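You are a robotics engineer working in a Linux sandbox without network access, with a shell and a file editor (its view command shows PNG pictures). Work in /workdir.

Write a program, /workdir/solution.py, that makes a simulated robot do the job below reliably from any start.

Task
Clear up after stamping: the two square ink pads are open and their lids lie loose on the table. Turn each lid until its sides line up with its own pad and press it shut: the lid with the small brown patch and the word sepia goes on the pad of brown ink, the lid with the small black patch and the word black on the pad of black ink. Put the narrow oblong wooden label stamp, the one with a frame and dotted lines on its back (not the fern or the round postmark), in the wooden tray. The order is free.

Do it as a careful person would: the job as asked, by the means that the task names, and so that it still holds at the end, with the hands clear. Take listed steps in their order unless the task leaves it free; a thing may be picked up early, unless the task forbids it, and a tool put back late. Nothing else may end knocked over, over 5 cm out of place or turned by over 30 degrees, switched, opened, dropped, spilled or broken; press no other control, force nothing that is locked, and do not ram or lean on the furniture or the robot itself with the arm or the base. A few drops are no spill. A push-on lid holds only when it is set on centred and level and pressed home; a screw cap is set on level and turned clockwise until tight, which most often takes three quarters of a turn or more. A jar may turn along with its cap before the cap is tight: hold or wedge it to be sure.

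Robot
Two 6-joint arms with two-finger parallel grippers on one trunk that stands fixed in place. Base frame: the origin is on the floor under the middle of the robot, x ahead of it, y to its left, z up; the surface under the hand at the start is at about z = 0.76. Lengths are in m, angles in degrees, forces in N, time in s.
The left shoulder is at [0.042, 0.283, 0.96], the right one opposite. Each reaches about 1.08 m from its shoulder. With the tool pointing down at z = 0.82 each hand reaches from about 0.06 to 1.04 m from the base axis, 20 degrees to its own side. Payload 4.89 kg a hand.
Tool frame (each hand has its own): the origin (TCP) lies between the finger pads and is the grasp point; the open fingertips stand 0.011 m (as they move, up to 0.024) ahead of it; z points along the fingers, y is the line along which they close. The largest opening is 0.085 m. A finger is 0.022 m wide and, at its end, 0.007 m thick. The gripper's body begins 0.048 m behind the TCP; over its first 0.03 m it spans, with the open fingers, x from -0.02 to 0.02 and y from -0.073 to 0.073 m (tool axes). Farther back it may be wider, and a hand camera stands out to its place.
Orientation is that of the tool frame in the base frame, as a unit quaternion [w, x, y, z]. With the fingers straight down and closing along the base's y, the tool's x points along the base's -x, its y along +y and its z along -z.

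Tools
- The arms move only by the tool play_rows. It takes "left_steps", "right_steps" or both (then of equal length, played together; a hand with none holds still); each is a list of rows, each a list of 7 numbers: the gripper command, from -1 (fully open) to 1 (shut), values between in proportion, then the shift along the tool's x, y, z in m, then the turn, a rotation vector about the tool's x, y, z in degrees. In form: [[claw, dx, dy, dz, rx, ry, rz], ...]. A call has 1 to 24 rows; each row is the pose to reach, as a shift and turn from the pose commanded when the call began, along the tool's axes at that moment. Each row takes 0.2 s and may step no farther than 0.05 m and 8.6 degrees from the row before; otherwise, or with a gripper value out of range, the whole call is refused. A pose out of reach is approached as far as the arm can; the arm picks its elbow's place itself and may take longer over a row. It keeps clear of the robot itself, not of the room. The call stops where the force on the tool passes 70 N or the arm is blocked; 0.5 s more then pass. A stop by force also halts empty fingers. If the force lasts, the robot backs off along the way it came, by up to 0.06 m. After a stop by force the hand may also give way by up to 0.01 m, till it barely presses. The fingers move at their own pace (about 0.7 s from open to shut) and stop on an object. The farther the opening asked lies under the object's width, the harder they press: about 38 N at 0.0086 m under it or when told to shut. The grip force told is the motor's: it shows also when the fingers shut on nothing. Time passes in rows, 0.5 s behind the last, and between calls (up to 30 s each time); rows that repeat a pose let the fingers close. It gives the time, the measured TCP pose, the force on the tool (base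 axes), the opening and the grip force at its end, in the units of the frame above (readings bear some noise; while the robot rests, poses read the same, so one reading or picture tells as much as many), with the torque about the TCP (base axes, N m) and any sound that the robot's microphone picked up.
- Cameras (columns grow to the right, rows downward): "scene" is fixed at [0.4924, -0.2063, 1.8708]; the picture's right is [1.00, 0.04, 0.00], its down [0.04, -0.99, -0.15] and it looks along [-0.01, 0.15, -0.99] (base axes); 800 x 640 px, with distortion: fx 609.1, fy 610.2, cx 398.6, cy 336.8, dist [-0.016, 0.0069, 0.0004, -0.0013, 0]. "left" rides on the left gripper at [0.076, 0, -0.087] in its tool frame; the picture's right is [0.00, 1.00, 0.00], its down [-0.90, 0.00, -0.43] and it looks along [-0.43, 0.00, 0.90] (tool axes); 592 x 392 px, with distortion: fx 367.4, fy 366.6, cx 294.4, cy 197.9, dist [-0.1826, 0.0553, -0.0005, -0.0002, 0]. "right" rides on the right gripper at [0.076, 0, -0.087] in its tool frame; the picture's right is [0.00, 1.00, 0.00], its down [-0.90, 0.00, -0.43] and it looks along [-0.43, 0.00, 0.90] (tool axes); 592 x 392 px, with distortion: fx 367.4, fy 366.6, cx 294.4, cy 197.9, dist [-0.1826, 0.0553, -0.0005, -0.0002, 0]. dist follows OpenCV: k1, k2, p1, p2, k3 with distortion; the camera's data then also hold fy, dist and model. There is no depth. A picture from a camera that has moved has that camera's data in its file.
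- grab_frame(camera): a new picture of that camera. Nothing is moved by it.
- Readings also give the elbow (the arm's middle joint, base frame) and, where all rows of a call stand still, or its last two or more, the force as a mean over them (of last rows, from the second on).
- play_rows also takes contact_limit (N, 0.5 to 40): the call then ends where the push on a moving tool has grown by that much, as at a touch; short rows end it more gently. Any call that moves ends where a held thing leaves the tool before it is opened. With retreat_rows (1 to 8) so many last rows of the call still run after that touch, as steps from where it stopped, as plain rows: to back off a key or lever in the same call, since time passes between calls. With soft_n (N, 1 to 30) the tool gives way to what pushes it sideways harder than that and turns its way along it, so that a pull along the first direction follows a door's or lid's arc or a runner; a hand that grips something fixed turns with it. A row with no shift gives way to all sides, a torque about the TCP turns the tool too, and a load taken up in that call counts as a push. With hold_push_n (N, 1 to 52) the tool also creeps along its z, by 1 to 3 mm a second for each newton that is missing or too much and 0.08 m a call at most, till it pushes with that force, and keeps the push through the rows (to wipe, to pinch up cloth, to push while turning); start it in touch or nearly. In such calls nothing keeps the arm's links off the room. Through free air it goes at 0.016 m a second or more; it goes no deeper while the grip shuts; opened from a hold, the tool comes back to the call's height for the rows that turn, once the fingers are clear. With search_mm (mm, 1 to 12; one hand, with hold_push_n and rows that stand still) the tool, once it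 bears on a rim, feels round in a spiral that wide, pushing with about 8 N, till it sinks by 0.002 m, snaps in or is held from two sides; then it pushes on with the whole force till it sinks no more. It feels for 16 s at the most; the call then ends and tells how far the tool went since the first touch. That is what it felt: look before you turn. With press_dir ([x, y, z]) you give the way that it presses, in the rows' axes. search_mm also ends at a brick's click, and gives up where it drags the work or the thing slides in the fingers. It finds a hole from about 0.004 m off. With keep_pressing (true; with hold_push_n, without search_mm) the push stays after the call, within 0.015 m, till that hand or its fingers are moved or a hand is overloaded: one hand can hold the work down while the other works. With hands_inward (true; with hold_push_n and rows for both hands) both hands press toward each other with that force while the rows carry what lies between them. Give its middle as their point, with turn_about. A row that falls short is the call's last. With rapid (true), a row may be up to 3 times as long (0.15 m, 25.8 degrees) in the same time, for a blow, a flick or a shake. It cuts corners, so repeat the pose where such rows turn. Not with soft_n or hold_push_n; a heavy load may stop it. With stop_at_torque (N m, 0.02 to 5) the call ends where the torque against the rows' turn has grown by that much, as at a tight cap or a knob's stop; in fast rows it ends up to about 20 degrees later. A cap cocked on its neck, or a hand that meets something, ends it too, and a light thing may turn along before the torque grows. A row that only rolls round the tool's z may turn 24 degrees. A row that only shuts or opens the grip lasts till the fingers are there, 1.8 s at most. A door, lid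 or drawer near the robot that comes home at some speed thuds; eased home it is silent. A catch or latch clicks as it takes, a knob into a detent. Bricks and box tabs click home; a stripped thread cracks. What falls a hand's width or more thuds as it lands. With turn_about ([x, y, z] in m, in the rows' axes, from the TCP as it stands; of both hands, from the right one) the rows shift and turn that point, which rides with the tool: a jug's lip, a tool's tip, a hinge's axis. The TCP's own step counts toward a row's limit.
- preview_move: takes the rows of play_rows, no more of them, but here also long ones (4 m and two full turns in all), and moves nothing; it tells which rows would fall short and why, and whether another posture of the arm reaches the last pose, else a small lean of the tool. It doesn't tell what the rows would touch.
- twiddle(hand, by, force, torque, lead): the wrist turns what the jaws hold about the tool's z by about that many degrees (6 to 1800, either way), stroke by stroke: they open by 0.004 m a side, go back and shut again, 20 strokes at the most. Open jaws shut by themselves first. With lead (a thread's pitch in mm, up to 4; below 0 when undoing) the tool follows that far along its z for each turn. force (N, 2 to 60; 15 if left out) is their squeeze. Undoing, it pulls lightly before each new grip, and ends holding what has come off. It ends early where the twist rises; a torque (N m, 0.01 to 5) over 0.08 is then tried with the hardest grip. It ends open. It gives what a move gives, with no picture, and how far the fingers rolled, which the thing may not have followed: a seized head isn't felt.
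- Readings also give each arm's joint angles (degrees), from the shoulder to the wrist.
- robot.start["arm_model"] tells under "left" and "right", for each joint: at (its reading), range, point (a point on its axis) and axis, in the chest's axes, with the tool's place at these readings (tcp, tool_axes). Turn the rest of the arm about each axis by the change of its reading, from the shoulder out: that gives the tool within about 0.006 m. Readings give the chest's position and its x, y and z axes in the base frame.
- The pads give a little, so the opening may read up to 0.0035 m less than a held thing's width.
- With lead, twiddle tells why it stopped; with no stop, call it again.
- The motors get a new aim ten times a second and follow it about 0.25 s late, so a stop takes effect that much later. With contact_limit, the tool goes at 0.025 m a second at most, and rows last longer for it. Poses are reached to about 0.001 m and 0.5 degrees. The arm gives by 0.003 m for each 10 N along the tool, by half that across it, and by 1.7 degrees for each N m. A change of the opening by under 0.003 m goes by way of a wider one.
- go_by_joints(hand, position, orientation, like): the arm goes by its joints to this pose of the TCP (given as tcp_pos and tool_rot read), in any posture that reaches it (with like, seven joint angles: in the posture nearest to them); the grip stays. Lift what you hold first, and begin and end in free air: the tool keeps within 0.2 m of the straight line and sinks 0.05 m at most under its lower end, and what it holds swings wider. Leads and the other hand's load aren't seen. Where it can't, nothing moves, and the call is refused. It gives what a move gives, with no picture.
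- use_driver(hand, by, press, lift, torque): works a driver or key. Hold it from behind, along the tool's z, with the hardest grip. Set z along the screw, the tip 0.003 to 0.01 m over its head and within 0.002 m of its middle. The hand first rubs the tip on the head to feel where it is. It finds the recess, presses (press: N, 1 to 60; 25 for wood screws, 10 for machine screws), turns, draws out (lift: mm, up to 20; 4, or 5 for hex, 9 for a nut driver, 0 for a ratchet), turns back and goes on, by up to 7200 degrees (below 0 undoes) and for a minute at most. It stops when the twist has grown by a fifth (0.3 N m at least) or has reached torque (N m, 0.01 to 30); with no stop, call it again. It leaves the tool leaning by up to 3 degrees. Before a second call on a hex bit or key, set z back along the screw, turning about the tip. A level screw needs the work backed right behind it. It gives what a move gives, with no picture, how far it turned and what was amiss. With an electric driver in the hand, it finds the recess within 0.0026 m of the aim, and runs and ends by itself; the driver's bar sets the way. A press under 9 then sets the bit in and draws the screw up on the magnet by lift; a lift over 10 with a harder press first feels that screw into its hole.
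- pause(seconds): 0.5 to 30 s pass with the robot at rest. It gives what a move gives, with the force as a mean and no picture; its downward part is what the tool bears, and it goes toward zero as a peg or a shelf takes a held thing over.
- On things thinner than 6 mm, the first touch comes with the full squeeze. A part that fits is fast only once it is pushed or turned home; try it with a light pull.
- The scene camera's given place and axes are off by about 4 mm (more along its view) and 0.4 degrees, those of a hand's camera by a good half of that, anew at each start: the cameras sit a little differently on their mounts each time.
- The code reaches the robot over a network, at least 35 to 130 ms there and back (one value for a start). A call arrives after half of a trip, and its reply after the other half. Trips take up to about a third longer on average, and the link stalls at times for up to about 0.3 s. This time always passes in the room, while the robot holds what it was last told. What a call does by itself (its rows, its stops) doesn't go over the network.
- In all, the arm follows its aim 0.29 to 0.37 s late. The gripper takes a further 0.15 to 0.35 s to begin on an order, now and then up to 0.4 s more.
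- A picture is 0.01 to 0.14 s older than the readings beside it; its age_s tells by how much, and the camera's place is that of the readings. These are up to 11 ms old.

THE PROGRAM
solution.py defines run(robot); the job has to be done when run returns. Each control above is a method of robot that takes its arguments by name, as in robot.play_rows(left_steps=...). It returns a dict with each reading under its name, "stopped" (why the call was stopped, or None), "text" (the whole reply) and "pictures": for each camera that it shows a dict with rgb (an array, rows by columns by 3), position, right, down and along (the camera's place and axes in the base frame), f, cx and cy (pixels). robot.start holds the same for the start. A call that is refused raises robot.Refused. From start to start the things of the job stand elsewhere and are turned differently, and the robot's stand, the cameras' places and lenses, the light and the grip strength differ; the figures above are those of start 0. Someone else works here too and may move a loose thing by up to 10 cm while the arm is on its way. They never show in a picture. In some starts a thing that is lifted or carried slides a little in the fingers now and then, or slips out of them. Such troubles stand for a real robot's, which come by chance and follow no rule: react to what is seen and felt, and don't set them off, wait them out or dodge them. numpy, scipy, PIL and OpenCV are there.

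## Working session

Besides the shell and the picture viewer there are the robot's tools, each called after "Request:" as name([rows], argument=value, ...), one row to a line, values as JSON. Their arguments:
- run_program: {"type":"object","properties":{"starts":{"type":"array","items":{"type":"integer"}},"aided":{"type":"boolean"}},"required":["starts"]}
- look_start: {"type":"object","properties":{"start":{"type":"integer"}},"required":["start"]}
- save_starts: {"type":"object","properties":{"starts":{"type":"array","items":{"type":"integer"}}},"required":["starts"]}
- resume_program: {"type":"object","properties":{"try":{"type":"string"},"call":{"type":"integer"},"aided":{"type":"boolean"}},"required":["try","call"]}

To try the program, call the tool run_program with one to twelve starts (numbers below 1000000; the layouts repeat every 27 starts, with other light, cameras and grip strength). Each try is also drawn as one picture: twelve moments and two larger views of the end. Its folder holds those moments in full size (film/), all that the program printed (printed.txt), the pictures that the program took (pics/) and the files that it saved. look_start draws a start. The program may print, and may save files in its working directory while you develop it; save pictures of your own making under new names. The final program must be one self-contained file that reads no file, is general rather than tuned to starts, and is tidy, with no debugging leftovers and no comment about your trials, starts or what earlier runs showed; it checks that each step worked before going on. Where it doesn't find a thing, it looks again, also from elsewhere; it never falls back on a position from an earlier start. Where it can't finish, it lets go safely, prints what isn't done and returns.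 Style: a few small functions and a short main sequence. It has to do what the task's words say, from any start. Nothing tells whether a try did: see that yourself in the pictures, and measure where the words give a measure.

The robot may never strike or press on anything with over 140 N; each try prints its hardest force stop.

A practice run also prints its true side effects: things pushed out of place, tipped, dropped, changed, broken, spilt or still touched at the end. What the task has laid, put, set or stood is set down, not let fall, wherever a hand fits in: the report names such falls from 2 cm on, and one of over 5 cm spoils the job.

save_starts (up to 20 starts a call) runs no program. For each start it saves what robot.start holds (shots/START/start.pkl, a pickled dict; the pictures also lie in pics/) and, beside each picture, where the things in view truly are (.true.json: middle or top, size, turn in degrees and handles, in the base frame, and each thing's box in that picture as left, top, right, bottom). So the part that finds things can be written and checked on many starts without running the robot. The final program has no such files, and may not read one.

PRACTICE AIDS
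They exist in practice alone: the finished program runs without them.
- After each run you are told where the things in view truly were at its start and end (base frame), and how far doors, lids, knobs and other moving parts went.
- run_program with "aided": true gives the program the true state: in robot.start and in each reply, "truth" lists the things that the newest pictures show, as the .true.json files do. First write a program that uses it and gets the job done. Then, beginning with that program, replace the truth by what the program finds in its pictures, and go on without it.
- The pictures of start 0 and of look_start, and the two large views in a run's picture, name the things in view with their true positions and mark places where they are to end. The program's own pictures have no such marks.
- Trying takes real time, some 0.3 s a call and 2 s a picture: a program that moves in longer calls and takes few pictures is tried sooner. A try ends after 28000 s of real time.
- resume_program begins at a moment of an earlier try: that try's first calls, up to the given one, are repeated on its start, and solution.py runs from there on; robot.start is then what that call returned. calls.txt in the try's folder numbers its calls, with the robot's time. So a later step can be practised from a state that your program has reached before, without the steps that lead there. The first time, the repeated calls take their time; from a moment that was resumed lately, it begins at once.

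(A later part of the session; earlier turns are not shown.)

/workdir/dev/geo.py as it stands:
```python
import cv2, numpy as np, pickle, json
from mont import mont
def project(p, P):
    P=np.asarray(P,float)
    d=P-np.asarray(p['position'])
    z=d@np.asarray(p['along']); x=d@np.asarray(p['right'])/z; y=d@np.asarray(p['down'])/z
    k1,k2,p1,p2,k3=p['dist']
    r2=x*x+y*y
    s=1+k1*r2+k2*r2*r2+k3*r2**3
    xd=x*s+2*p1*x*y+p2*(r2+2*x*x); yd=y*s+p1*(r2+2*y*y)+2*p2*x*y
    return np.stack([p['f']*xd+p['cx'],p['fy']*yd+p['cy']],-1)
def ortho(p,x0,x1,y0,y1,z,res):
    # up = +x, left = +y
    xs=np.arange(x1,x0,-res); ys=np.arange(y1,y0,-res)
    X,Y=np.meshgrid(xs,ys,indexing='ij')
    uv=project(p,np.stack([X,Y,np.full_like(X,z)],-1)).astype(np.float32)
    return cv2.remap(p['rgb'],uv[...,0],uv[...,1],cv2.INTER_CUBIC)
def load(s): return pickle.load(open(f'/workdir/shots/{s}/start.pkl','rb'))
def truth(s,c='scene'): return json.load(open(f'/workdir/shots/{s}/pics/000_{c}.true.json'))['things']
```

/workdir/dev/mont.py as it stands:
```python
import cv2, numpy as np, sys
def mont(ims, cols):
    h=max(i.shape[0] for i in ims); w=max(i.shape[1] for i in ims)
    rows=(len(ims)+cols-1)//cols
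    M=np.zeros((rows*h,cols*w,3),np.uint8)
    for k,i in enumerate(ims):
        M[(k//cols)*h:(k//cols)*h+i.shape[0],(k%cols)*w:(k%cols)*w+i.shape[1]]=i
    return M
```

```bash
cd /workdir; sed 's/q \[[^]]*\]//; s/(.ink pad., \[0.875[^)]*), //; s/T \[[^]]*\]//; s/stopped in row.*got/STOP/' runs/007_start0/printed.txt | cut -c1-190 | head -52
```

```text
===== 0.008 0 0
   lid [ 0.9269  0.1186  0.7962 88.0475  0.4076  0.341 ] 1.0
touch pos [0.9273 0.1403 0.7982] err [0. 0. 0.] [0. 0. 0.] F [-0.6 -0.8  1. ]  gap 0.0738 37.7  {'stopped': "STOP"}
   lid [ 0.9267  0.1188  0.7901 88.0766  0.4123  0.3172] 1.0
  truth [('ink pad', [0.919, 0.118, 0.769], -92.0, 0, [0.762, 0.775]), ('ink pad lid', [0.926, 0.119, 0.785], -92.0, 0, [0.779, 0.791])]
  truth [('ink pad', [0.919, 0.118, 0.769], -92.0, 0, [0.762, 0.775]), ('ink pad lid', [0.926, 0.119, 0.804], -92.0, 0, [0.798, 0.81])]
===== 0 -0.007 0
   lid [ 0.9193  0.1121  0.7952 88.0406  0.3768  0.3546] 1.0
touch pos [0.92   0.1336 0.7944] err [0. 0. 0.] [0. 0. 0.] F [-0.3 -0.2  1.7]  gap 0.0738 38.0  {'stopped': "STOP"}
   lid [ 0.9194  0.1121  0.7863 88.0258  0.4228  0.3374] 1.0
  truth [('ink pad', [0.919, 0.118, 0.769], -92.0, 0, [0.762, 0.776]), ('ink pad lid', [0.919, 0.112, 0.781], -92.0, 0, [0.775, 0.787])]
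  truth [('ink pad', [0.919, 0.118, 0.769], -92.0, 0, [0.762, 0.775]), ('ink pad lid', [0.919, 0.112, 0.801], -92.0, 0, [0.795, 0.807])]
===== 0.005 0 0
   lid [ 0.9248  0.1188  0.7959 88.0318  0.3115  0.0398] 1.0
touch pos [0.9269 0.1408 0.7974] err [0. 0. 0.] [0. 0. 0.] F [-1.7 -0.1  0.9]  gap 0.0738 37.2  {'stopped': "STOP"}
   lid [ 0.9264  0.1192  0.7893 88.1138  0.2319 -0.8202] 1.0
  truth [('ink pad', [0.919, 0.118, 0.769], -92.0, 0, [0.762, 0.775]), ('ink pad lid', [0.926, 0.119, 0.784], -92.0, 1, [0.777, 0.79])]
  truth [('ink pad', [0.919, 0.118, 0.769], -92.0, 0, [0.762, 0.775]), ('ink pad lid', [0.926, 0.118, 0.803], -92.0, 0, [0.797, 0.809])]
===== 0 -0.004 0
   lid [ 0.9195  0.1149  0.7961 88.1108  0.1488  1.1147] 1.0
touch pos [0.9197 0.1375 0.789 ] err [0. 0. 0.] [0. 0. 0.] F [ 0.3  1.2 -1. ]  gap 0.0738 37.9  {'stopped': "STOP"}
   lid [ 0.9188  0.1159  0.7809 88.103   0.3374  0.4973] 1.0
  truth [('ink pad', [0.919, 0.116, 0.77], -91.0, 0, [0.763, 0.777]), ('ink pad lid', [0.919, 0.116, 0.776], -92.0, 0, [0.77, 0.782])]
open pos [0.9189 0.1377 0.7898] err [-0.8  0.2  0.8] [-0.07  0.59  0.04] F [-0.1 -0.1 -0.1]  gap 0.0808 0.0  {'time_s': 63.9}
   lid [ 0.9186  0.1172  0.7799 88.148   0.2637  0.036 ] 1.0
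  truth [('ink pad', [0.918, 0.117, 0.769], -91.0, 0, [0.762, 0.775]), ('ink pad lid', [0.918, 0.117, 0.775], -92.0, 0, [0.769, 0.78])]
(array([ 0.9186,  0.1171,  0.78  , 88.1283,  0.2069,  0.4537]), np.float64(1.0))
```

```bash
cd /workdir/dev; cat > det.py <<'E'
import numpy as np, cv2, time
from geo import load, truth, mont, pickle
from scipy.spatial.transform import Rotation as Rot
np.set_printoptions(precision=3, suppress=True, linewidth=170)
TABLE=0.76
def V(p):
    p=dict(p)
    if 'o' not in p: p['o']=np.asarray(p['position']); p['C']=np.array([p['right'],p['down'],p['along']]).T
    return p
def project(p,P):
    d=(np.asarray(P,float)-p['o'])@p['C']
    z=np.maximum(d[...,2],1e-6); x=np.clip(d[...,0]/z,-2,2); y=np.clip(d[...,1]/z,-2,2)
    k1,k2,p1,p2,k3=p['dist']; r2=x*x+y*y; s=1+k1*r2+k2*r2*r2+k3*r2**3
    return np.stack([p['f']*(x*s+2*p1*x*y+p2*(r2+2*x*x))+p['cx'],p['fy']*(y*s+p1*(r2+2*y*y)+2*p2*x*y)+p['cy']],-1)
def grid(c,half,res,yaw=0):
    n=int(half/res); u=np.arange(-n,n+1)*res
    X,Y=np.meshgrid(u,u); a=np.radians(yaw)
    return np.dstack([c[0]+X*np.cos(a)-Y*np.sin(a),c[1]+X*np.sin(a)+Y*np.cos(a),np.full_like(X,c[2])])
def sample(p,P):
    uv=project(p,P).astype(np.float32)
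    return cv2.remap(p['rgb'].astype(np.float32),uv[...,0],uv[...,1],cv2.INTER_LINEAR,borderMode=cv2.BORDER_REPLICATE)
def box(x,y,hx,hy,cx=0,cy=0): return (abs(x-cx)<hx)&(abs(y-cy)<hy)
def paint(kind,x,y):
    if kind=='lid':
        t=np.full(x.shape,0.55); t[box(x,y,37,37)]=0.1; t[box(x,y,31,31)]=0.85; t[box(x,y,7,24,13.5)]=0.55; t[box(x,y,6,25,-3)]=0.65
        return t,box(x,y,41,41)
    if kind=='pad':
        t=np.full(x.shape,0.65); t[box(x,y,37,37)]=0.1; t[box(x,y,29,29)]=0.3
        return t,box(x,y,44,44)
    if kind=='stamp':
        t=np.full(x.shape,0.55); t[box(x,y,28,17)]=0.9
        for hx,hy,cut,w in ((25,14.3,34.3,0.7),(20.6,11.7,27.6,0.4)):
            t[abs(np.maximum(np.maximum(abs(x)-hx,abs(y)-hy),(abs(x)+abs(y)-cut)*0.707))<w]=0.25
        t[box(x,abs(y),14.5,0.3,0,3.2)]=0.4
        return t,box(x,y,32,21)
    if kind=='tray':
        t=np.full(x.shape,0.45); t[box(x,y,130,75)]=0.95; t[box(x,y,125,70)]=0.6; t[box(x,y,115,60)]=0.8
        return t,box(x,y,142,87)&~box(x,y,105,50)
KIND={'lid':(0.0125,0.06,360),'pad':(0.012,0.064,90),'stamp':(0.025,0.04,180),'tray':(0.03,0.17,180)}
def template(kind,res,yaw,blur):
    n=int(KIND[kind][1]/res); k=int(np.ceil(res/0.0004))|1
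    u=(np.arange((2*n+1)*k)-((2*n+1)*k-1)/2)*res/k*1000
    X,Y=np.meshgrid(u,u); a=np.radians(yaw)
    t,m=paint(kind,X*np.cos(a)+Y*np.sin(a),-X*np.sin(a)+Y*np.cos(a))
    t=cv2.resize(t.astype(np.float32),(2*n+1,)*2,interpolation=cv2.INTER_AREA)
    return cv2.GaussianBlur(t,(0,0),blur/res), m[k//2::k,k//2::k].astype(np.float32)
import functools
template=functools.lru_cache(None)(template)
def search(p,kind,c,half,res,step=6,top=5):
    h,r,sym=KIND[kind]
    P=grid([c[0],c[1],TABLE+h],half+r,res)
    g=np.sqrt(sample(p,P)[...,:2].mean(2))
    blur=round(0.7*(p['o'][2]-TABLE)/p['f'],4)
    yaws=np.arange(0,sym,step)
    S=[]
    for a in yaws:
        t,m=template(kind,res,a,blur)
        S.append(np.nan_to_num(cv2.matchTemplate(g,np.sqrt(t),cv2.TM_CCOEFF_NORMED,mask=m),posinf=0,neginf=0))
    S=np.array(S); B=S.max(0); B[B>1]=0; n=t.shape[0]//2; out=[]
    for _ in range(top):
        i,j=np.unravel_index(B.argmax(),B.shape)
        out.append((B[i,j],P[i+n,j+n],yaws[S[:,i,j].argmax()])); cv2.circle(B,(int(j),int(i)),int(r*0.9/res),0,-1)
    return out
def layout(s):
    allT=[t for q in (s%27,s%27+27) if q<40 for c in ('scene','left','right') for t in truth(q,c)]
    ref=[(t,c) for n,c in [('heat tool',(0.656,-0.38)),('catalogue page',(0.741,0.249)),('scoring stylus',(0.676,0.031))] for t in allT if t['name']==n]
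    off=np.round((np.array(ref[0][0]['centre'][:2])-ref[0][1])/0.05)*0.05
    T=truth(s%27); g=lambda n:[(np.array((t.get('centre') or t['top'])[:2]),t['yaw']) for t in T if t['name']==n]
    return dict(lid=[(off+[0.56,0.1],-55),(off+[0.4,0.07],-125)],pad=g('ink pad'),stamp=g('label rubber stamp'),tray=g('paper tray'),bottle=off+[0.8,-0.043],off=off)
if __name__=='__main__':
    for s in range(40):
        p=V(load(s)['pictures']['scene']); L=layout(s); line=f'{s:2d} '
        for kind,res,step in (('lid',0.003,10),('pad',0.003,10),('stamp',0.002,10),('tray',0.004,4)):
            t0=time.time(); H=search(p,kind,(0.6,0),0.55,res,step,top=6)
            tp=[max([h[0] for h in H if np.linalg.norm(h[1][:2]-c)<0.02]+[0]) for c,_ in L[kind]]
            fp=[h for h in H if all(np.linalg.norm(h[1][:2]-c)>0.02 for c,_ in L[kind])][0]
            line+=f'{kind} '+' '.join(f'{v:.2f}' for v in tp)+f' /{fp[0]:.2f}@{(fp[1][:2]-L["off"]).round(2)}'+('!' if min(tp)<fp[0] else ' ')+' | '
        print(line,flush=True)
E
time python3 det.py
```

```text
 0 lid 0.81 0.80 /0.69@[0.91 0.13]  | pad 0.81 0.62 /0.55@[1.12 0.19]  | stamp 0.00 /0.80@[ 1.05 -0.24]! | tray 0.48 /0.40@[0.08 0.02]  | 
 1 lid 0.78 0.79 /0.66@[ 0.9  -0.01]  | pad 0.79 0.71 /0.53@[0.2  0.02]  | stamp 0.73 /0.77@[ 0.55 -0.25]! | tray 0.54 /0.50@[0.08 0.02]  | 
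 2 lid 0.73 0.76 /0.68@[ 0.87 -0.02]  | pad 0.83 0.66 /0.49@[ 0.82 -0.52]  | stamp 0.71 /0.77@[ 1.06 -0.26]! | tray 0.61 /0.50@[ 0.78 -0.41]  | 
 3 lid 0.73 0.75 /0.58@[0.89 0.02]  | pad 0.69 0.61 /0.57@[1.12 0.27]  | stamp 0.81 /0.77@[ 1.05 -0.25]  | tray 0.73 /0.43@[0.12 0.5 ]  | 
 4 lid 0.71 0.77 /0.61@[ 0.91 -0.01]  | pad 0.74 0.72 /0.57@[1.12 0.24]  | stamp 0.80 /0.80@[ 1.05 -0.25]  | tray 0.59 /0.41@[ 0.14 -0.05]  | 
 5 lid 0.80 0.80 /0.58@[ 0.91 -0.01]  | pad 0.76 0.61 /0.61@[1.12 0.3 ]! | stamp 0.89 /0.82@[ 1.05 -0.25]  | tray 0.64 /0.39@[0.32 0.45]  | 
 6 lid 0.79 0.78 /0.61@[ 0.93 -0.01]  | pad 0.78 0.69 /0.57@[1.12 0.19]  | stamp 0.82 /0.81@[0.93 0.33]  | tray 0.56 /0.39@[0.32 0.43]  | 
 7 lid 0.72 0.76 /0.57@[0.64 0.28]  | pad 0.73 0.53 /0.56@[1.12 0.29]! | stamp 0.77 /0.78@[ 1.04 -0.25]! | tray 0.67 /0.43@[ 0.3  -0.14]  | 
 8 lid 0.77 0.77 /0.64@[ 0.89 -0.01]  | pad 0.79 0.60 /0.59@[1.12 0.21]  | stamp 0.85 /0.84@[ 1.05 -0.25]  | tray 0.61 /0.42@[ 0.31 -0.11]  | 
 9 lid 0.73 0.78 /0.59@[0.64 0.28]  | pad 0.74 0.57 /0.58@[1.11 0.32]! | stamp 0.81 /0.81@[ 1.04 -0.24]! | tray 0.67 /0.39@[ 0.79 -0.16]  | 
10 lid 0.72 0.75 /0.56@[ 0.92 -0.  ]  | pad 0.80 0.69 /0.59@[1.11 0.27]  | stamp 0.77 /0.79@[ 1.04 -0.25]! | tray 0.81 /0.46@[0.31 0.33]  | 
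11 lid 0.75 0.79 /0.57@[ 0.45 -0.13]  | pad 0.75 0.00 /0.58@[1.12 0.26]! | stamp 0.79 /0.81@[ 1.04 -0.26]! | tray 0.53 /0.42@[0.1 0.4]  | 
12 lid 0.81 0.80 /0.61@[ 0.9  -0.02]  | pad 0.81 0.60 /0.59@[1.12 0.17]  | stamp 0.86 /0.83@[ 1.06 -0.26]  | tray 0.71 /0.43@[0.25 0.36]  | 
13 lid 0.80 0.79 /0.59@[0.64 0.28]  | pad 0.75 0.54 /0.58@[1.11 0.34]! | stamp 0.80 /0.84@[0.92 0.34]! | tray 0.59 /0.39@[ 0.41 -0.55]  | 
14 lid 0.75 0.75 /0.63@[ 0.91 -0.01]  | pad 0.71 0.49 /0.58@[1.14 0.19]! | stamp 0.79 /0.74@[0.95 0.34]  | tray 0.62 /0.51@[ 0.38 -0.56]  | 
15 lid 0.69 0.72 /0.56@[0.64 0.26]  | pad 0.74 0.62 /0.59@[1.11 0.25]  | stamp 0.81 /0.76@[ 1.04 -0.26]  | tray 0.65 /0.43@[ 0.36 -0.56]  | 
16 lid 0.76 0.81 /0.60@[ 0.9 -0. ]  | pad 0.80 0.68 /0.58@[0.1  0.22]  | stamp 0.83 /0.78@[ 1.05 -0.25]  | tray 0.49 /0.39@[ 0.08 -0.1 ]  | 
17 lid 0.73 0.82 /0.70@[0.91 0.01]  | pad 0.74 0.67 /0.58@[1.13 0.17]  | stamp 0.81 /0.80@[ 1.06 -0.25]  | tray 0.73 /0.53@[ 0.47 -0.7 ]  | 
18 lid 0.74 0.75 /0.65@[ 0.94 -0.01]  | pad 0.70 0.56 /0.51@[0.62 0.52]  | stamp 0.00 /0.79@[ 1.07 -0.25]! | tray 0.67 /0.45@[0.73 0.47]  | 
19 lid 0.74 0.72 /0.57@[0.91 0.  ]  | pad 0.78 0.75 /0.59@[1.12 0.17]  | stamp 0.84 /0.79@[ 1.04 -0.24]  | tray 0.58 /0.44@[0.53 0.5 ]  | 
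20 lid 0.73 0.72 /0.57@[0.64 0.27]  | pad 0.82 0.70 /0.59@[1.12 0.18]  | stamp 0.81 /0.79@[ 1.04 -0.25]  | tray 0.64 /0.40@[ 0.1  -0.52]  | 
21 lid 0.75 0.77 /0.61@[1.04 0.08]  | pad 0.00 0.00 /0.75@[0.92 0.11]! | stamp 0.84 /0.84@[ 1.07 -0.27]  | tray 0.65 /0.44@[ 0.32 -0.17]  | 
22 lid 0.77 0.76 /0.58@[ 0.88 -0.01]  | pad 0.76 0.56 /0.58@[1.12 0.28]! | stamp 0.83 /0.81@[ 1.05 -0.24]  | tray 0.52 /0.45@[ 0.14 -0.03]  | 
23 lid 0.73 0.82 /0.61@[ 0.88 -0.01]  | pad 0.76 0.59 /0.60@[1.12 0.27]! | stamp 0.00 /0.81@[ 1.04 -0.26]! | tray 0.62 /0.40@[0.31 0.33]  | 
24 lid 0.75 0.71 /0.57@[ 0.9  -0.01]  | pad 0.64 0.57 /0.49@[ 0.18 -0.58]  | stamp 0.67 /0.70@[ 0.55 -0.26]! | tray 0.65 /0.49@[0.89 0.49]  | 
25 lid 0.77 0.73 /0.58@[ 0.63 -0.4 ]  | pad 0.67 0.00 /0.57@[1.12 0.22]! | stamp 0.76 /0.76@[ 1.05 -0.26]  | tray 0.71 /0.46@[ 0.36 -0.56]  | 
26 lid 0.77 0.80 /0.63@[0.88 0.01]  | pad 0.73 0.63 /0.57@[1.12 0.25]  | stamp 0.78 /0.79@[0.93 0.34]! | tray 0.00 /0.44@[ 0.08 -0.1 ]! | 
27 lid 0.71 0.71 /0.64@[0.89 0.01]  | pad 0.65 0.56 /0.58@[1.15 0.17]! | stamp 0.82 /0.72@[ 1.08 -0.26]  | tray 0.78 /0.45@[ 1.15 -0.47]  | 
28 lid 0.74 0.75 /0.60@[ 0.9  -0.02]  | pad 0.66 0.00 /0.59@[1.12 0.24]! | stamp 0.86 /0.80@[ 1.05 -0.26]  | tray 0.65 /0.38@[0.24 0.41]  | 
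29 lid 0.77 0.78 /0.56@[ 0.87 -0.01]  | pad 0.83 0.55 /0.59@[1.12 0.26]! | stamp 0.83 /0.84@[ 1.05 -0.25]! | tray 0.81 /0.46@[0.25 0.45]  | 
30 lid 0.74 0.76 /0.58@[0.64 0.28]  | pad 0.74 0.55 /0.58@[1.11 0.25]! | stamp 0.80 /0.79@[ 1.04 -0.25]  | tray 0.73 /0.37@[0.3  0.26]  | 
31 lid 0.77 0.76 /0.57@[ 0.91 -0.01]  | pad 0.77 0.68 /0.61@[1.12 0.26]  | stamp 0.83 /0.82@[ 1.04 -0.25]  | tray 0.70 /0.38@[0.31 0.34]  | 
32 lid 0.77 0.78 /0.72@[0.93 0.12]  | pad 0.77 0.69 /0.54@[ 0.96 -0.54]  | stamp 0.82 /0.80@[ 1.07 -0.26]  | tray 0.52 /0.40@[0.14 0.02]  | 
33 lid 0.77 0.80 /0.64@[0.92 0.  ]  | pad 0.76 0.74 /0.58@[1.11 0.17]  | stamp 0.70 /0.76@[ 1.04 -0.25]! | tray 0.69 /0.43@[ 1.14 -0.4 ]  | 
34 lid 0.75 0.78 /0.59@[ 0.9 -0. ]  | pad 0.74 0.53 /0.58@[1.13 0.26]! | stamp 0.79 /0.79@[ 1.06 -0.24]! | tray 0.69 /0.48@[ 0.38 -0.55]  | 
35 lid 0.73 0.77 /0.59@[ 0.9  -0.01]  | pad 0.68 0.50 /0.58@[1.13 0.18]! | stamp 0.82 /0.77@[ 1.06 -0.25]  | tray 0.59 /0.52@[0.08 0.46]  | 
36 lid 0.77 0.78 /0.58@[0.82 0.26]  | pad 0.79 0.64 /0.61@[ 0.13 -0.63]  | stamp 0.83 /0.84@[0.93 0.33]! | tray 0.71 /0.40@[0.32 0.32]  | 
37 lid 0.75 0.78 /0.60@[0.93 0.01]  | pad 0.72 0.70 /0.55@[1.12 0.18]  | stamp 0.80 /0.79@[ 1.05 -0.24]  | tray 0.79 /0.38@[ 0.31 -0.13]  | 
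38 lid 0.74 0.77 /0.57@[0.89 0.01]  | pad 0.74 0.56 /0.63@[1.12 0.22]! | stamp 0.82 /0.81@[ 1.04 -0.25]  | tray 0.59 /0.41@[0.7  0.22]  | 
39 lid 0.76 0.75 /0.55@[ 0.9  -0.02]  | pad 0.71 0.00 /0.58@[1.13 0.22]! | stamp 0.80 /0.77@[ 1.06 -0.26]  | tray 0.69 /0.39@[0.25 0.42]  | 
real	4m55.297s
user	4m50.079s
sys	0m1.427s
```

```bash
cd /workdir; cat > dev/core.py <<'E'
import functools
import itertools

import cv2
import numpy as np
from scipy.ndimage import gaussian_filter1d
from scipy.optimize import least_squares
from scipy.spatial.transform import Rotation

TABLE = 0.76
UP = np.array([0.0, 0.0, 1.0])
DOWNWARD = np.diag([-1.0, 1.0, -1.0])
CAMERA = np.array([0.0758, 0.0, -0.0873])
CAMERA_PITCH = 25.5


def turn(vector):
    return Rotation.from_rotvec(vector, degrees=True).as_matrix()


def tool_axes(yaw, lean=0.0):
    return turn(yaw * UP) @ DOWNWARD @ turn([0, -lean, 0])


def heading(vector):
    return np.degrees(np.arctan2(vector[1], vector[0]))


class Arm:
    def __init__(self, robot, side):
        self.robot, self.side = robot, side
        self.base = np.array(robot.start["chest position"]) + robot.start["arm_model"][side]["point"][0]
        self.claw, self.mount_error = -1.0, np.zeros(6)
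        self.read(robot.start)

    def read(self, reply):
        self.pos = np.array(reply[self.side + "_tcp_pos"])
        self.axes = Rotation.from_quat(np.roll(reply[self.side + "_tool_rot"], -1)).as_matrix()
        self.gap = reply[self.side + "_finger_gap"]
        return reply

    def posture(self, pos, axes):
        wrist = pos - 0.242 * axes[:, 2] - self.base
        swing = heading(wrist) + np.sign(self.base[1]) * np.degrees(np.arcsin(min(1, 0.134 / np.hypot(*wrist[:2]))))
        ahead, aside, _ = turn(swing * UP).T
        link = np.cross(axes[:, 2], aside)
        link /= np.linalg.norm(link)
        forearm_end = wrist - 0.1 * link
        return np.hypot(forearm_end @ ahead, forearm_end[2]), swing, heading(-link @ axes)

    def reaches(self, pos, axes):
        span, _, roll = self.posture(pos, axes)
        return 0.17 < span < 0.805 and abs(roll) < 168

    def angles(self, pos, axes):
        _, swing, roll = self.posture(pos, axes)
        angles = Rotation.from_matrix(axes @ DOWNWARD).as_euler("ZYX", degrees=True)
        angles[0] += 360 * np.round((swing + roll - angles[0]) / 360)
        return angles

    def move(self, pos, axes=None, step=0.035, **options):
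        axes = self.axes if axes is None else axes
        start = np.r_[self.pos, self.angles(self.pos, self.axes)]
        change = np.r_[pos, self.angles(pos, axes)] - start
        count = int(max(np.linalg.norm(change[:3]) / step, np.abs(change[3:]).sum() / 7)) + 1
        path = start + np.minimum(np.arange(1, count + 2) / count, 1)[:, None] * change
        for part in np.array_split(path, len(path) // 24 + 1):
            turns = Rotation.from_euler("ZYX", part[:, 3:], degrees=True).as_matrix() @ DOWNWARD
            rows = np.c_[np.full(len(part), self.claw), (part[:, :3] - self.pos) @ self.axes,
                         Rotation.from_matrix(self.axes.T @ turns).as_rotvec(degrees=True)]
            reply = self.read(self.robot.play_rows(**{self.side + "_steps": rows.tolist()}, **options))
            if reply["stopped"]:
                break
        return reply

    def grip(self, opening):
        self.claw = 1 - 2 * opening / 0.085
        return self.read(self.robot.play_rows(**{self.side + "_steps": [[self.claw] + [0] * 6] * 2}))

    def look(self):
        p = dict(self.robot.grab_frame(camera=self.side)["pictures"][self.side])
        p['tcp'], p['A'] = self.pos, self.axes
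        return p


def viewpoint(arm, target, distance, above=6.0, margin=0.0):
    options = []
    for yaw, lean in itertools.product(range(-180, 180, 15), range(-40, 31, 10)):
        axes = tool_axes(yaw, lean)
        ray = axes @ turn([0, above - CAMERA_PITCH, 0])[:, 2]
        pos = target - distance * ray - axes @ CAMERA
        if all(arm.reaches(pos + s * margin * np.array(d), axes) for s in (-1, 1) for d in ([0.42,0.91,0],[0.91,-0.42,0])):
            roll = abs(arm.posture(pos, axes)[2] - arm.posture(arm.pos, arm.axes)[2])
            options.append((np.degrees(np.arccos(-ray[2])) + 0.15 * roll, pos, axes))
    return min(options, key=lambda option: option[0])[1:]
E
cat > dev/exp5.py <<'E'
import pickle
def run(robot):
    T=robot.start['truth']; g=lambda n:[np.array(t.get('centre') or t['top']) for t in T if t['name']==n]
    ref=[(t,c) for n,c in [('heat tool',(0.656,-0.38)),('catalogue page',(0.741,0.249)),('scoring stylus',(0.676,0.031))] for t in T if t['name']==n]
    off=np.r_[np.round((np.array(ref[0][0]['centre'][:2])-ref[0][1])/0.05)*0.05,0]
    L,R=Arm(robot,'left'),Arm(robot,'right'); D={}
    def mv(a,p,A):
        r=a.move(p,A)
        if r['stopped'] or np.linalg.norm(a.pos-p)>0.005: print('SHORT',a.side,p,a.pos,r['stopped'],r[a.side+'_joint angles'])
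        return r
    def shot(a,tag,r):
        p=a.look(); p['truth']=r['truth']; D.setdefault(tag,[]).append(p)
    def cross(a,tag,c,dist,dirs):
        p,A=viewpoint(a,c,dist,margin=0.05)
        shot(a,tag,mv(a,p,A))
        for d in dirs: shot(a,tag,mv(a,p+0.05*np.array(d),A))
    full=[[0.42,0.91,0],[-0.42,-0.91,0],[0.91,-0.42,0],[-0.91,0.42,0]]
    mv(L,np.array([0.5,0.45,1.1]),tool_axes(0))
    cross(R,'stamp',g('label rubber stamp')[0],0.42,full[:2])
    p,A=viewpoint(R,g('label rubber stamp')[0],0.2); shot(R,'stamp_near',mv(R,p,A)); mv(R,R.pos+0.15*UP,A)
    cross(R,'tray',g('paper tray')[0],0.42,[])
    mv(R,np.array([0.45,-0.35,1.1]),tool_axes(0))
    cross(L,'lid',off+[0.4,0.07,0.772],0.42,full[:2])
    c=off+[0.56,0.1,0.7735]
    cross(L,'lid2',c,0.42,[])
    for dy,lean,h in [(-90,0,0.2),(-90,-25,0.07),(0,15,0.08),(90,-25,0.07),(90,0,0.2)]:
        A=tool_axes(dy,lean); shot(L,'cal',mv(L,c-h*A[:,2]-(0.04*A[:,0] if h>0.1 else 0.015*A[:,0]),A))
    mv(L,L.pos+0.1*UP,L.axes)
    pads=g('ink pad')
    cross(L,'pad',pads[1],0.44,full)
    cross(L,'pad2',pads[0],0.33,[])
    pickle.dump(D,open('data.pkl','wb'))
E
cat dev/core.py dev/exp5.py > solution.py
```

```text
(no output)
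```

Request:
run_program(starts=[2,6,10,21], aided=true)

```text
start 2: the program ran to its end; ended at 59 s after 44 calls; force stops 0; side effects: none; picture: runs/008_start2/film.png
truly, at the start (base frame, m): label rubber stamp middle [0.352, -0.026, 0.772], turned -71.0 degrees; paper tray top [0.333, -0.478, 0.764], turned 17.0 degrees; ink pad middle [0.851, 0.14, 0.769], turned -8.0 degrees; ink pad middle [0.823, 0.032, 0.769], turned -177.0 degrees; dotted paper strip middle [0.619, 0.291, 0.763]; glue stopper pin middle [0.737, 0.133, 0.771], turned -102.0 degrees; scoring stylus middle [0.626, 0.081, 0.767], turned -167.0 degrees; catalogue page middle [0.691, 0.299, 0.763]; heat tool power key middle [0.598, -0.33, 0.805], slid to -0.0 (shut 0.0, open 0.002); ink pad lid middle [0.51, 0.15, 0.768], turned -55.0 degrees; glue bottle middle [0.75, 0.007, 0.845], turned -90.0 degrees; heat tool middle [0.606, -0.33, 0.782], turned 180.0 degrees; music paper slip middle [0.535, -0.14, 0.763]; bone folder middle [0.564, 0.015, 0.765], turned -155.0 degrees; kraft trade card middle [0.854, 0.267, 0.763]; felt pen middle [0.552, -0.056, 0.77], turned 87.0 degrees
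truly, at the end (base frame, m): label rubber stamp middle [0.352, -0.026, 0.772], turned -71.0 degrees; paper tray top [0.333, -0.478, 0.764], turned 17.0 degrees; ink pad middle [0.851, 0.14, 0.769], turned -8.0 degrees; ink pad middle [0.823, 0.032, 0.769], turned -177.0 degrees; fern rubber stamp middle [0.95, 0.2, 0.774], turned -82.0 degrees; kraft trade card middle [0.854, 0.267, 0.763]; glue stopper pin middle [0.737, 0.133, 0.771], turned -102.0 degrees; postmark rubber stamp middle [0.96, 0.135, 0.774], turned -102.0 degrees; glue bottle middle [0.75, 0.007, 0.845], turned -90.0 degrees; eraser middle [0.94, 0.31, 0.768], turned -65.0 degrees; catalogue page middle [0.691, 0.299, 0.763]; small pearl button middle [0.771, -0.021, 0.763], turned -70.0 degrees; foam ink dauber middle [0.94, -0.04, 0.798], turned -90.0 degrees; paper hinge middle [0.89, 0.4, 0.763]; ruler middle [1.022, 0.33, 0.763], turned -88.0 degrees; scoring stylus middle [0.626, 0.081, 0.767], turned -167.0 degrees
truly, parts that move: heat tool power key slides from 0 (shut) to 2 (open) mm: -0 at the start, -0 to -0 on the way, -0 at the end; punch lever turns from 0 (shut) to 17 (open) degrees: -0 at the start, -0 to -0 on the way, -0 at the end
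SHORT left [0.37251774 0.08099812 1.08402372] [0.3707 0.0769 1.0815] None [35.4, 5.9, 0.0, 90.4, 77.7, 98.1, -23.3]

start 6: the program ran to its end; ended at 56 s after 44 calls; force stops 0; side effects: none; picture: runs/008_start6/film.png
truly, at the start (base frame, m): label rubber stamp middle [0.295, 0.053, 0.772], turned -56.0 degrees; paper tray top [0.374, -0.161, 0.765], turned 149.0 degrees; ink pad middle [0.919, 0.118, 0.769], turned -92.0 degrees; ink pad middle [0.932, -0.005, 0.769], turned -169.0 degrees; felt pen middle [0.602, -0.106, 0.77], turned 87.0 degrees; music paper slip middle [0.585, -0.19, 0.763]; mechanical pencil middle [0.648, -0.095, 0.768], turned -5.0 degrees; pen cap middle [0.666, -0.11, 0.768], turned 87.0 degrees; bone folder middle [0.614, -0.035, 0.765], turned -155.0 degrees; dotted paper strip middle [0.669, 0.241, 0.763]; ink pad lid middle [0.56, 0.1, 0.768], turned -55.0 degrees; clear ballpoint pen middle [0.773, -0.098, 0.766], turned 15.0 degrees; glue bottle middle [0.8, -0.043, 0.845], turned -90.0 degrees; catalogue page middle [0.741, 0.249, 0.763]; heat tool power key middle [0.648, -0.38, 0.805], slid to -0.0 (shut 0.0, open 0.002); scoring stylus middle [0.676, 0.031, 0.767], turned -167.0 degrees
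truly, at the end (base frame, m): label rubber stamp middle [0.295, 0.053, 0.772], turned -56.0 degrees; paper tray top [0.374, -0.161, 0.765], turned 149.0 degrees; ink pad middle [0.919, 0.118, 0.769], turned -92.0 degrees; ink pad middle [0.932, -0.005, 0.769], turned -169.0 degrees; kraft trade card middle [0.904, 0.217, 0.763]; fern rubber stamp middle [1.0, 0.15, 0.774], turned -82.0 degrees; postmark rubber stamp middle [1.01, 0.085, 0.774], turned -102.0 degrees; glue stopper pin middle [0.787, 0.083, 0.771], turned -102.0 degrees; eraser middle [0.99, 0.26, 0.768], turned -65.0 degrees; glue bottle middle [0.8, -0.043, 0.845], turned -90.0 degrees; catalogue page middle [0.741, 0.249, 0.763]; paper hinge middle [0.94, 0.35, 0.763]; ruler middle [1.072, 0.28, 0.763], turned -88.0 degrees; foam ink dauber middle [0.99, -0.09, 0.798], turned -90.0 degrees; small pearl button middle [0.821, -0.071, 0.763], turned -70.0 degrees; dotted paper strip middle [0.669, 0.241, 0.763]
truly, parts that move: heat tool power key slides from 0 (shut) to 2 (open) mm: -0 at the start, -0 to -0 on the way, -0 at the end; punch lever turns from 0 (shut) to 17 (open) degrees: -0 at the start, -0 to -0 on the way, -0 at the end
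SHORT left [0.5918449  0.0681551  1.08552372] [0.5911 0.0651 1.0788] None [24.4, 31.6, 0.0, 56.0, 68.5, 97.0, -19.4]

start 10: the program ran to its end; ended at 57 s after 44 calls; force stops 0; side effects: none; picture: runs/008_start10/film.png
truly, at the start (base frame, m): label rubber stamp middle [0.221, 0.057, 0.772], turned -116.0 degrees; paper tray top [0.29, -0.326, 0.764], turned -174.0 degrees; ink pad middle [0.869, 0.218, 0.769], turned -92.0 degrees; ink pad middle [0.883, 0.098, 0.769], turned 73.0 degrees; music paper slip middle [0.535, -0.09, 0.763]; felt pen middle [0.552, -0.006, 0.77], turned 87.0 degrees; heat tool power key middle [0.598, -0.28, 0.805], slid to -0.0 (shut 0.0, open 0.002); ink pad lid middle [0.51, 0.2, 0.768], turned -55.0 degrees; pen cap middle [0.616, -0.01, 0.768], turned 87.0 degrees; dotted paper strip middle [0.619, 0.341, 0.763]; mechanical pencil middle [0.599, 0.005, 0.768], turned -5.0 degrees; heat tool middle [0.606, -0.28, 0.782], turned 180.0 degrees; bone folder middle [0.564, 0.065, 0.765], turned -155.0 degrees; catalogue page middle [0.691, 0.349, 0.763]; clear ballpoint pen middle [0.723, 0.002, 0.766], turned 15.0 degrees; glue bottle middle [0.75, 0.057, 0.845], turned -90.0 degrees
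truly, at the end (base frame, m): label rubber stamp middle [0.221, 0.057, 0.772], turned -116.0 degrees; paper tray top [0.29, -0.326, 0.764], turned -174.0 degrees; ink pad middle [0.869, 0.218, 0.769], turned -92.0 degrees; ink pad middle [0.883, 0.098, 0.769], turned 73.0 degrees; kraft trade card middle [0.854, 0.317, 0.763]; fern rubber stamp middle [0.95, 0.25, 0.774], turned -82.0 degrees; glue stopper pin middle [0.737, 0.183, 0.771], turned -102.0 degrees; postmark rubber stamp middle [0.96, 0.185, 0.774], turned -102.0 degrees; eraser middle [0.94, 0.36, 0.768], turned -65.0 degrees; glue bottle middle [0.75, 0.057, 0.845], turned -90.0 degrees; catalogue page middle [0.691, 0.349, 0.763]; paper hinge middle [0.89, 0.45, 0.763]; ruler middle [1.022, 0.38, 0.763], turned -88.0 degrees; small pearl button middle [0.771, 0.029, 0.763], turned -70.0 degrees; foam ink dauber middle [0.94, 0.01, 0.798], turned -90.0 degrees; dotted paper strip middle [0.619, 0.341, 0.763]
truly, parts that move: heat tool power key slides from 0 (shut) to 2 (open) mm: -0 at the start, -0 to -0 on the way, -0 at the end

start 21: the program ran to its end; ended at 57 s after 44 calls; force stops 0; side effects: none; picture: runs/008_start21/film.png
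truly, at the start (base frame, m): label rubber stamp middle [0.404, -0.211, 0.772], turned -158.0 degrees; paper tray top [0.335, -0.347, 0.764], turned -80.0 degrees; ink pad middle [0.901, 0.166, 0.769], turned 132.0 degrees; ink pad middle [0.881, 0.042, 0.769], turned -81.0 degrees; dotted paper strip middle [0.669, 0.291, 0.763]; ink pad lid middle [0.56, 0.15, 0.768], turned -55.0 degrees; catalogue page middle [0.741, 0.299, 0.763]; scoring stylus middle [0.676, 0.081, 0.767], turned -167.0 degrees; glue stopper pin middle [0.787, 0.133, 0.771], turned -102.0 degrees; heat tool power key middle [0.648, -0.33, 0.805], slid to -0.0 (shut 0.0, open 0.002); music paper slip middle [0.585, -0.14, 0.763]; glue bottle middle [0.8, 0.007, 0.845], turned -90.0 degrees; bone folder middle [0.614, 0.015, 0.765], turned -155.0 degrees; heat tool middle [0.656, -0.33, 0.782], turned 180.0 degrees; felt pen middle [0.602, -0.056, 0.77], turned 87.0 degrees; kraft trade card middle [0.904, 0.267, 0.763]
truly, at the end (base frame, m): label rubber stamp middle [0.404, -0.211, 0.772], turned -158.0 degrees; paper tray top [0.335, -0.347, 0.764], turned -80.0 degrees; ink pad middle [0.901, 0.166, 0.769], turned 132.0 degrees; ink pad middle [0.881, 0.042, 0.769], turned -81.0 degrees; glue stopper pin middle [0.787, 0.133, 0.771], turned -102.0 degrees; kraft trade card middle [0.904, 0.267, 0.763]; glue bottle middle [0.8, 0.007, 0.845], turned -90.0 degrees; fern rubber stamp middle [1.0, 0.2, 0.774], turned -82.0 degrees; postmark rubber stamp middle [1.01, 0.135, 0.774], turned -102.0 degrees; catalogue page middle [0.741, 0.299, 0.763]; eraser middle [0.99, 0.31, 0.768], turned -65.0 degrees; scoring stylus middle [0.676, 0.081, 0.767], turned -167.0 degrees; small pearl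 button middle [0.821, -0.021, 0.763], turned -70.0 degrees; dotted paper strip middle [0.669, 0.291, 0.763]; paper hinge middle [0.94, 0.4, 0.763]; foam ink dauber middle [0.99, -0.04, 0.798], turned -90.0 degrees
truly, parts that move: heat tool power key slides from 0 (shut) to 2 (open) mm: -0 at the start, -0 to -0 on the way, -0 at the end
```

```bash
cd /workdir/dev; cat > st.py <<'E'
from det import *
import sys
MOUNT=np.array([0.0758,0,-0.0873])
def HV(p):
    p=dict(p); p['o']=p['tcp']+p['A']@MOUNT; p['C']=np.array([p['right'],p['down'],p['along']]).T; return p
def data(s,run='008'): return {k:[HV(p) for p in v] for k,v in pickle.load(open(f'/workdir/runs/{run}_start{s}/data.pkl','rb')).items()}
def heights(ref,other,c,res=0.001,half=0.27):
    b=other['o']-ref['o']; yaw=np.degrees(np.arctan2(b[1],b[0]))
    P=grid([c[0],c[1],TABLE],half,res,yaw)
    ims=[]
    for p in (ref,other):
        im=sample(p,P); g=np.sqrt(im/255)*255
        ims.append(g.astype(np.uint8))
    sg=cv2.StereoSGBM_create(minDisparity=-4,numDisparities=48,blockSize=5,P1=8*75,P2=48*75,disp12MaxDiff=1,preFilterCap=31,uniquenessRatio=10,speckleWindowSize=80,speckleRange=1,mode=cv2.STEREO_SGBM_MODE_HH)
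    d=sg.compute(*ims)/16*res
    B=np.linalg.norm(b); H=ref['o'][2]-TABLE
    h=np.where(d>-0.004,H*d/(B+d),np.nan).astype(np.float32)
    Q=grid([c[0],c[1],TABLE],half,res,0); a=np.radians(yaw)
    M=cv2.getRotationMatrix2D((P.shape[0]//2,)*2,-yaw,1)
    return cv2.warpAffine(h,M,h.shape,flags=cv2.INTER_NEAREST,borderValue=np.nan),Q
def col(h):
    im=cv2.applyColorMap((np.sqrt(np.clip(np.nan_to_num(h),0,0.17)/0.17)*255).astype(np.uint8),cv2.COLORMAP_TURBO); im[np.isnan(h)]=128; return im
if __name__=='__main__':
  ims=[]
  for s in (2,6,10):
    D=data(s); v=D['pad']; c=layout(s)['pad'][1][0]
    hs=[heights(v[0],o,c) for o in v[1:]]; Q=hs[0][1]; hs=[h for h,_ in hs]
    ims.append(sample(v[0],Q).astype(np.uint8)[...,::-1])
    ims.append(col(hs[0]))
    ims.append(col(np.where(abs(hs[0]-hs[1])<0.01,(hs[0]+hs[1])/2,np.nan)))
    ims.append(col(np.where(abs(hs[2]-hs[3])<0.01,(hs[2]+hs[3])/2,np.nan)))
  cv2.imwrite('m0.png',mont([i[60:480,60:480] for i in ims],4))
E
time python3 st.py
```

```text
real	0m5.485s
user	0m4.827s
sys	0m0.929s
```

View /workdir/dev/m0.png

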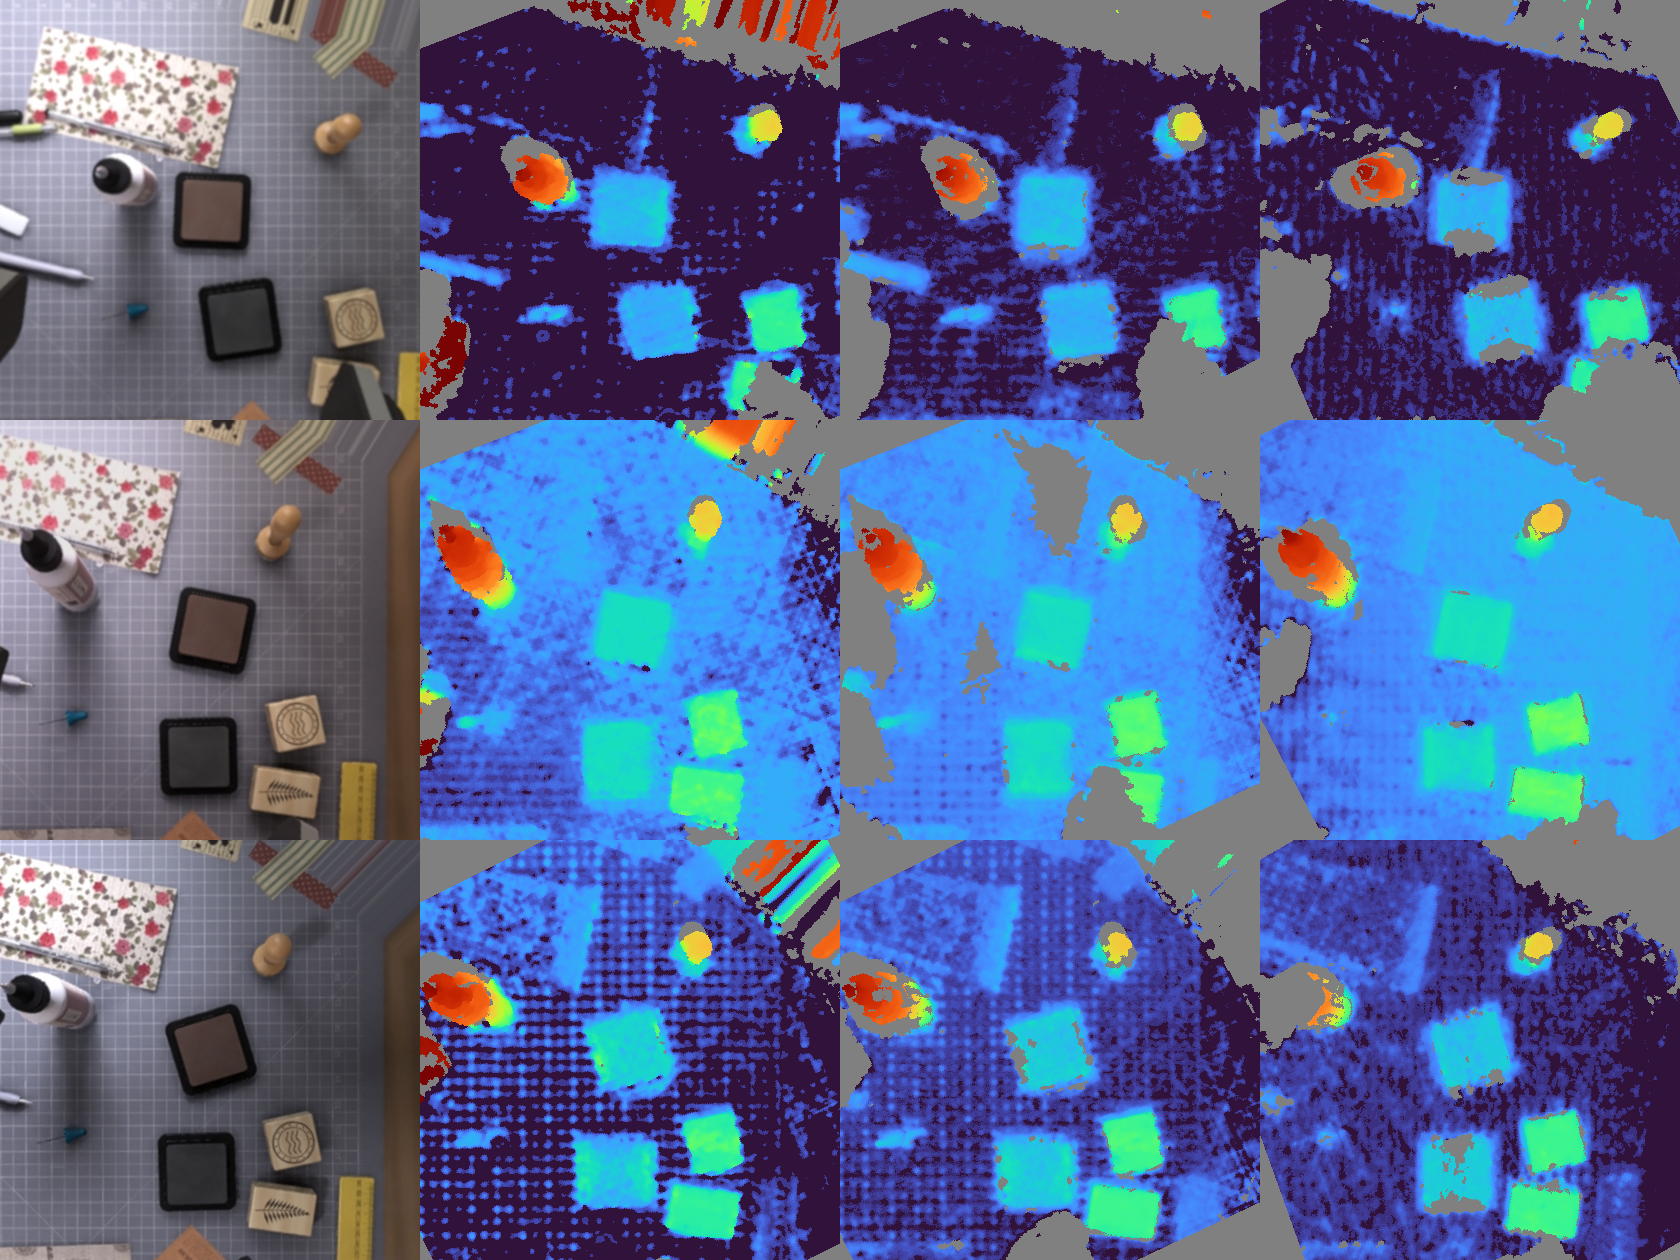

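```bash
cd /workdir/dev; python3 -c "
from st import *
ims=[]
for s in (2,21,10):
    D=data(s)
    ims+=[D[k][0]['rgb'][...,::-1] for k in ('stamp','stamp_near','tray','lid')]
cv2.imwrite('m0.png',cv2.resize(mont(ims,4),None,fx=0.75,fy=0.75,interpolation=cv2.INTER_AREA))
ims=[]
for s in (2,21,10,6):
    D=data(s); c,y=layout(s)['tray'][0]
    im=sample(D['tray'][0],grid([*c,0.79],0.15,0.00075,y)).astype(np.uint8)[...,::-1].copy()
    for k in range(0,401,40): cv2.line(im,(k,0),(k,10),(0,255,0)); cv2.line(im,(0,k),(10,k),(0,255,0))
    ims.append(im); print(D['tray'][0]['o'][:2]-c,D['tray'][0]['o'][2])
cv2.imwrite('m1.png',mont(ims,4))
"
```

```text
[ 0.005 -0.002] 1.1808140844788662
[ 0.005 -0.004] 1.1829864297193855
[ 0.003 -0.004] 1.1860109405759935
[ 0.002 -0.002] 1.1816035170407906
```

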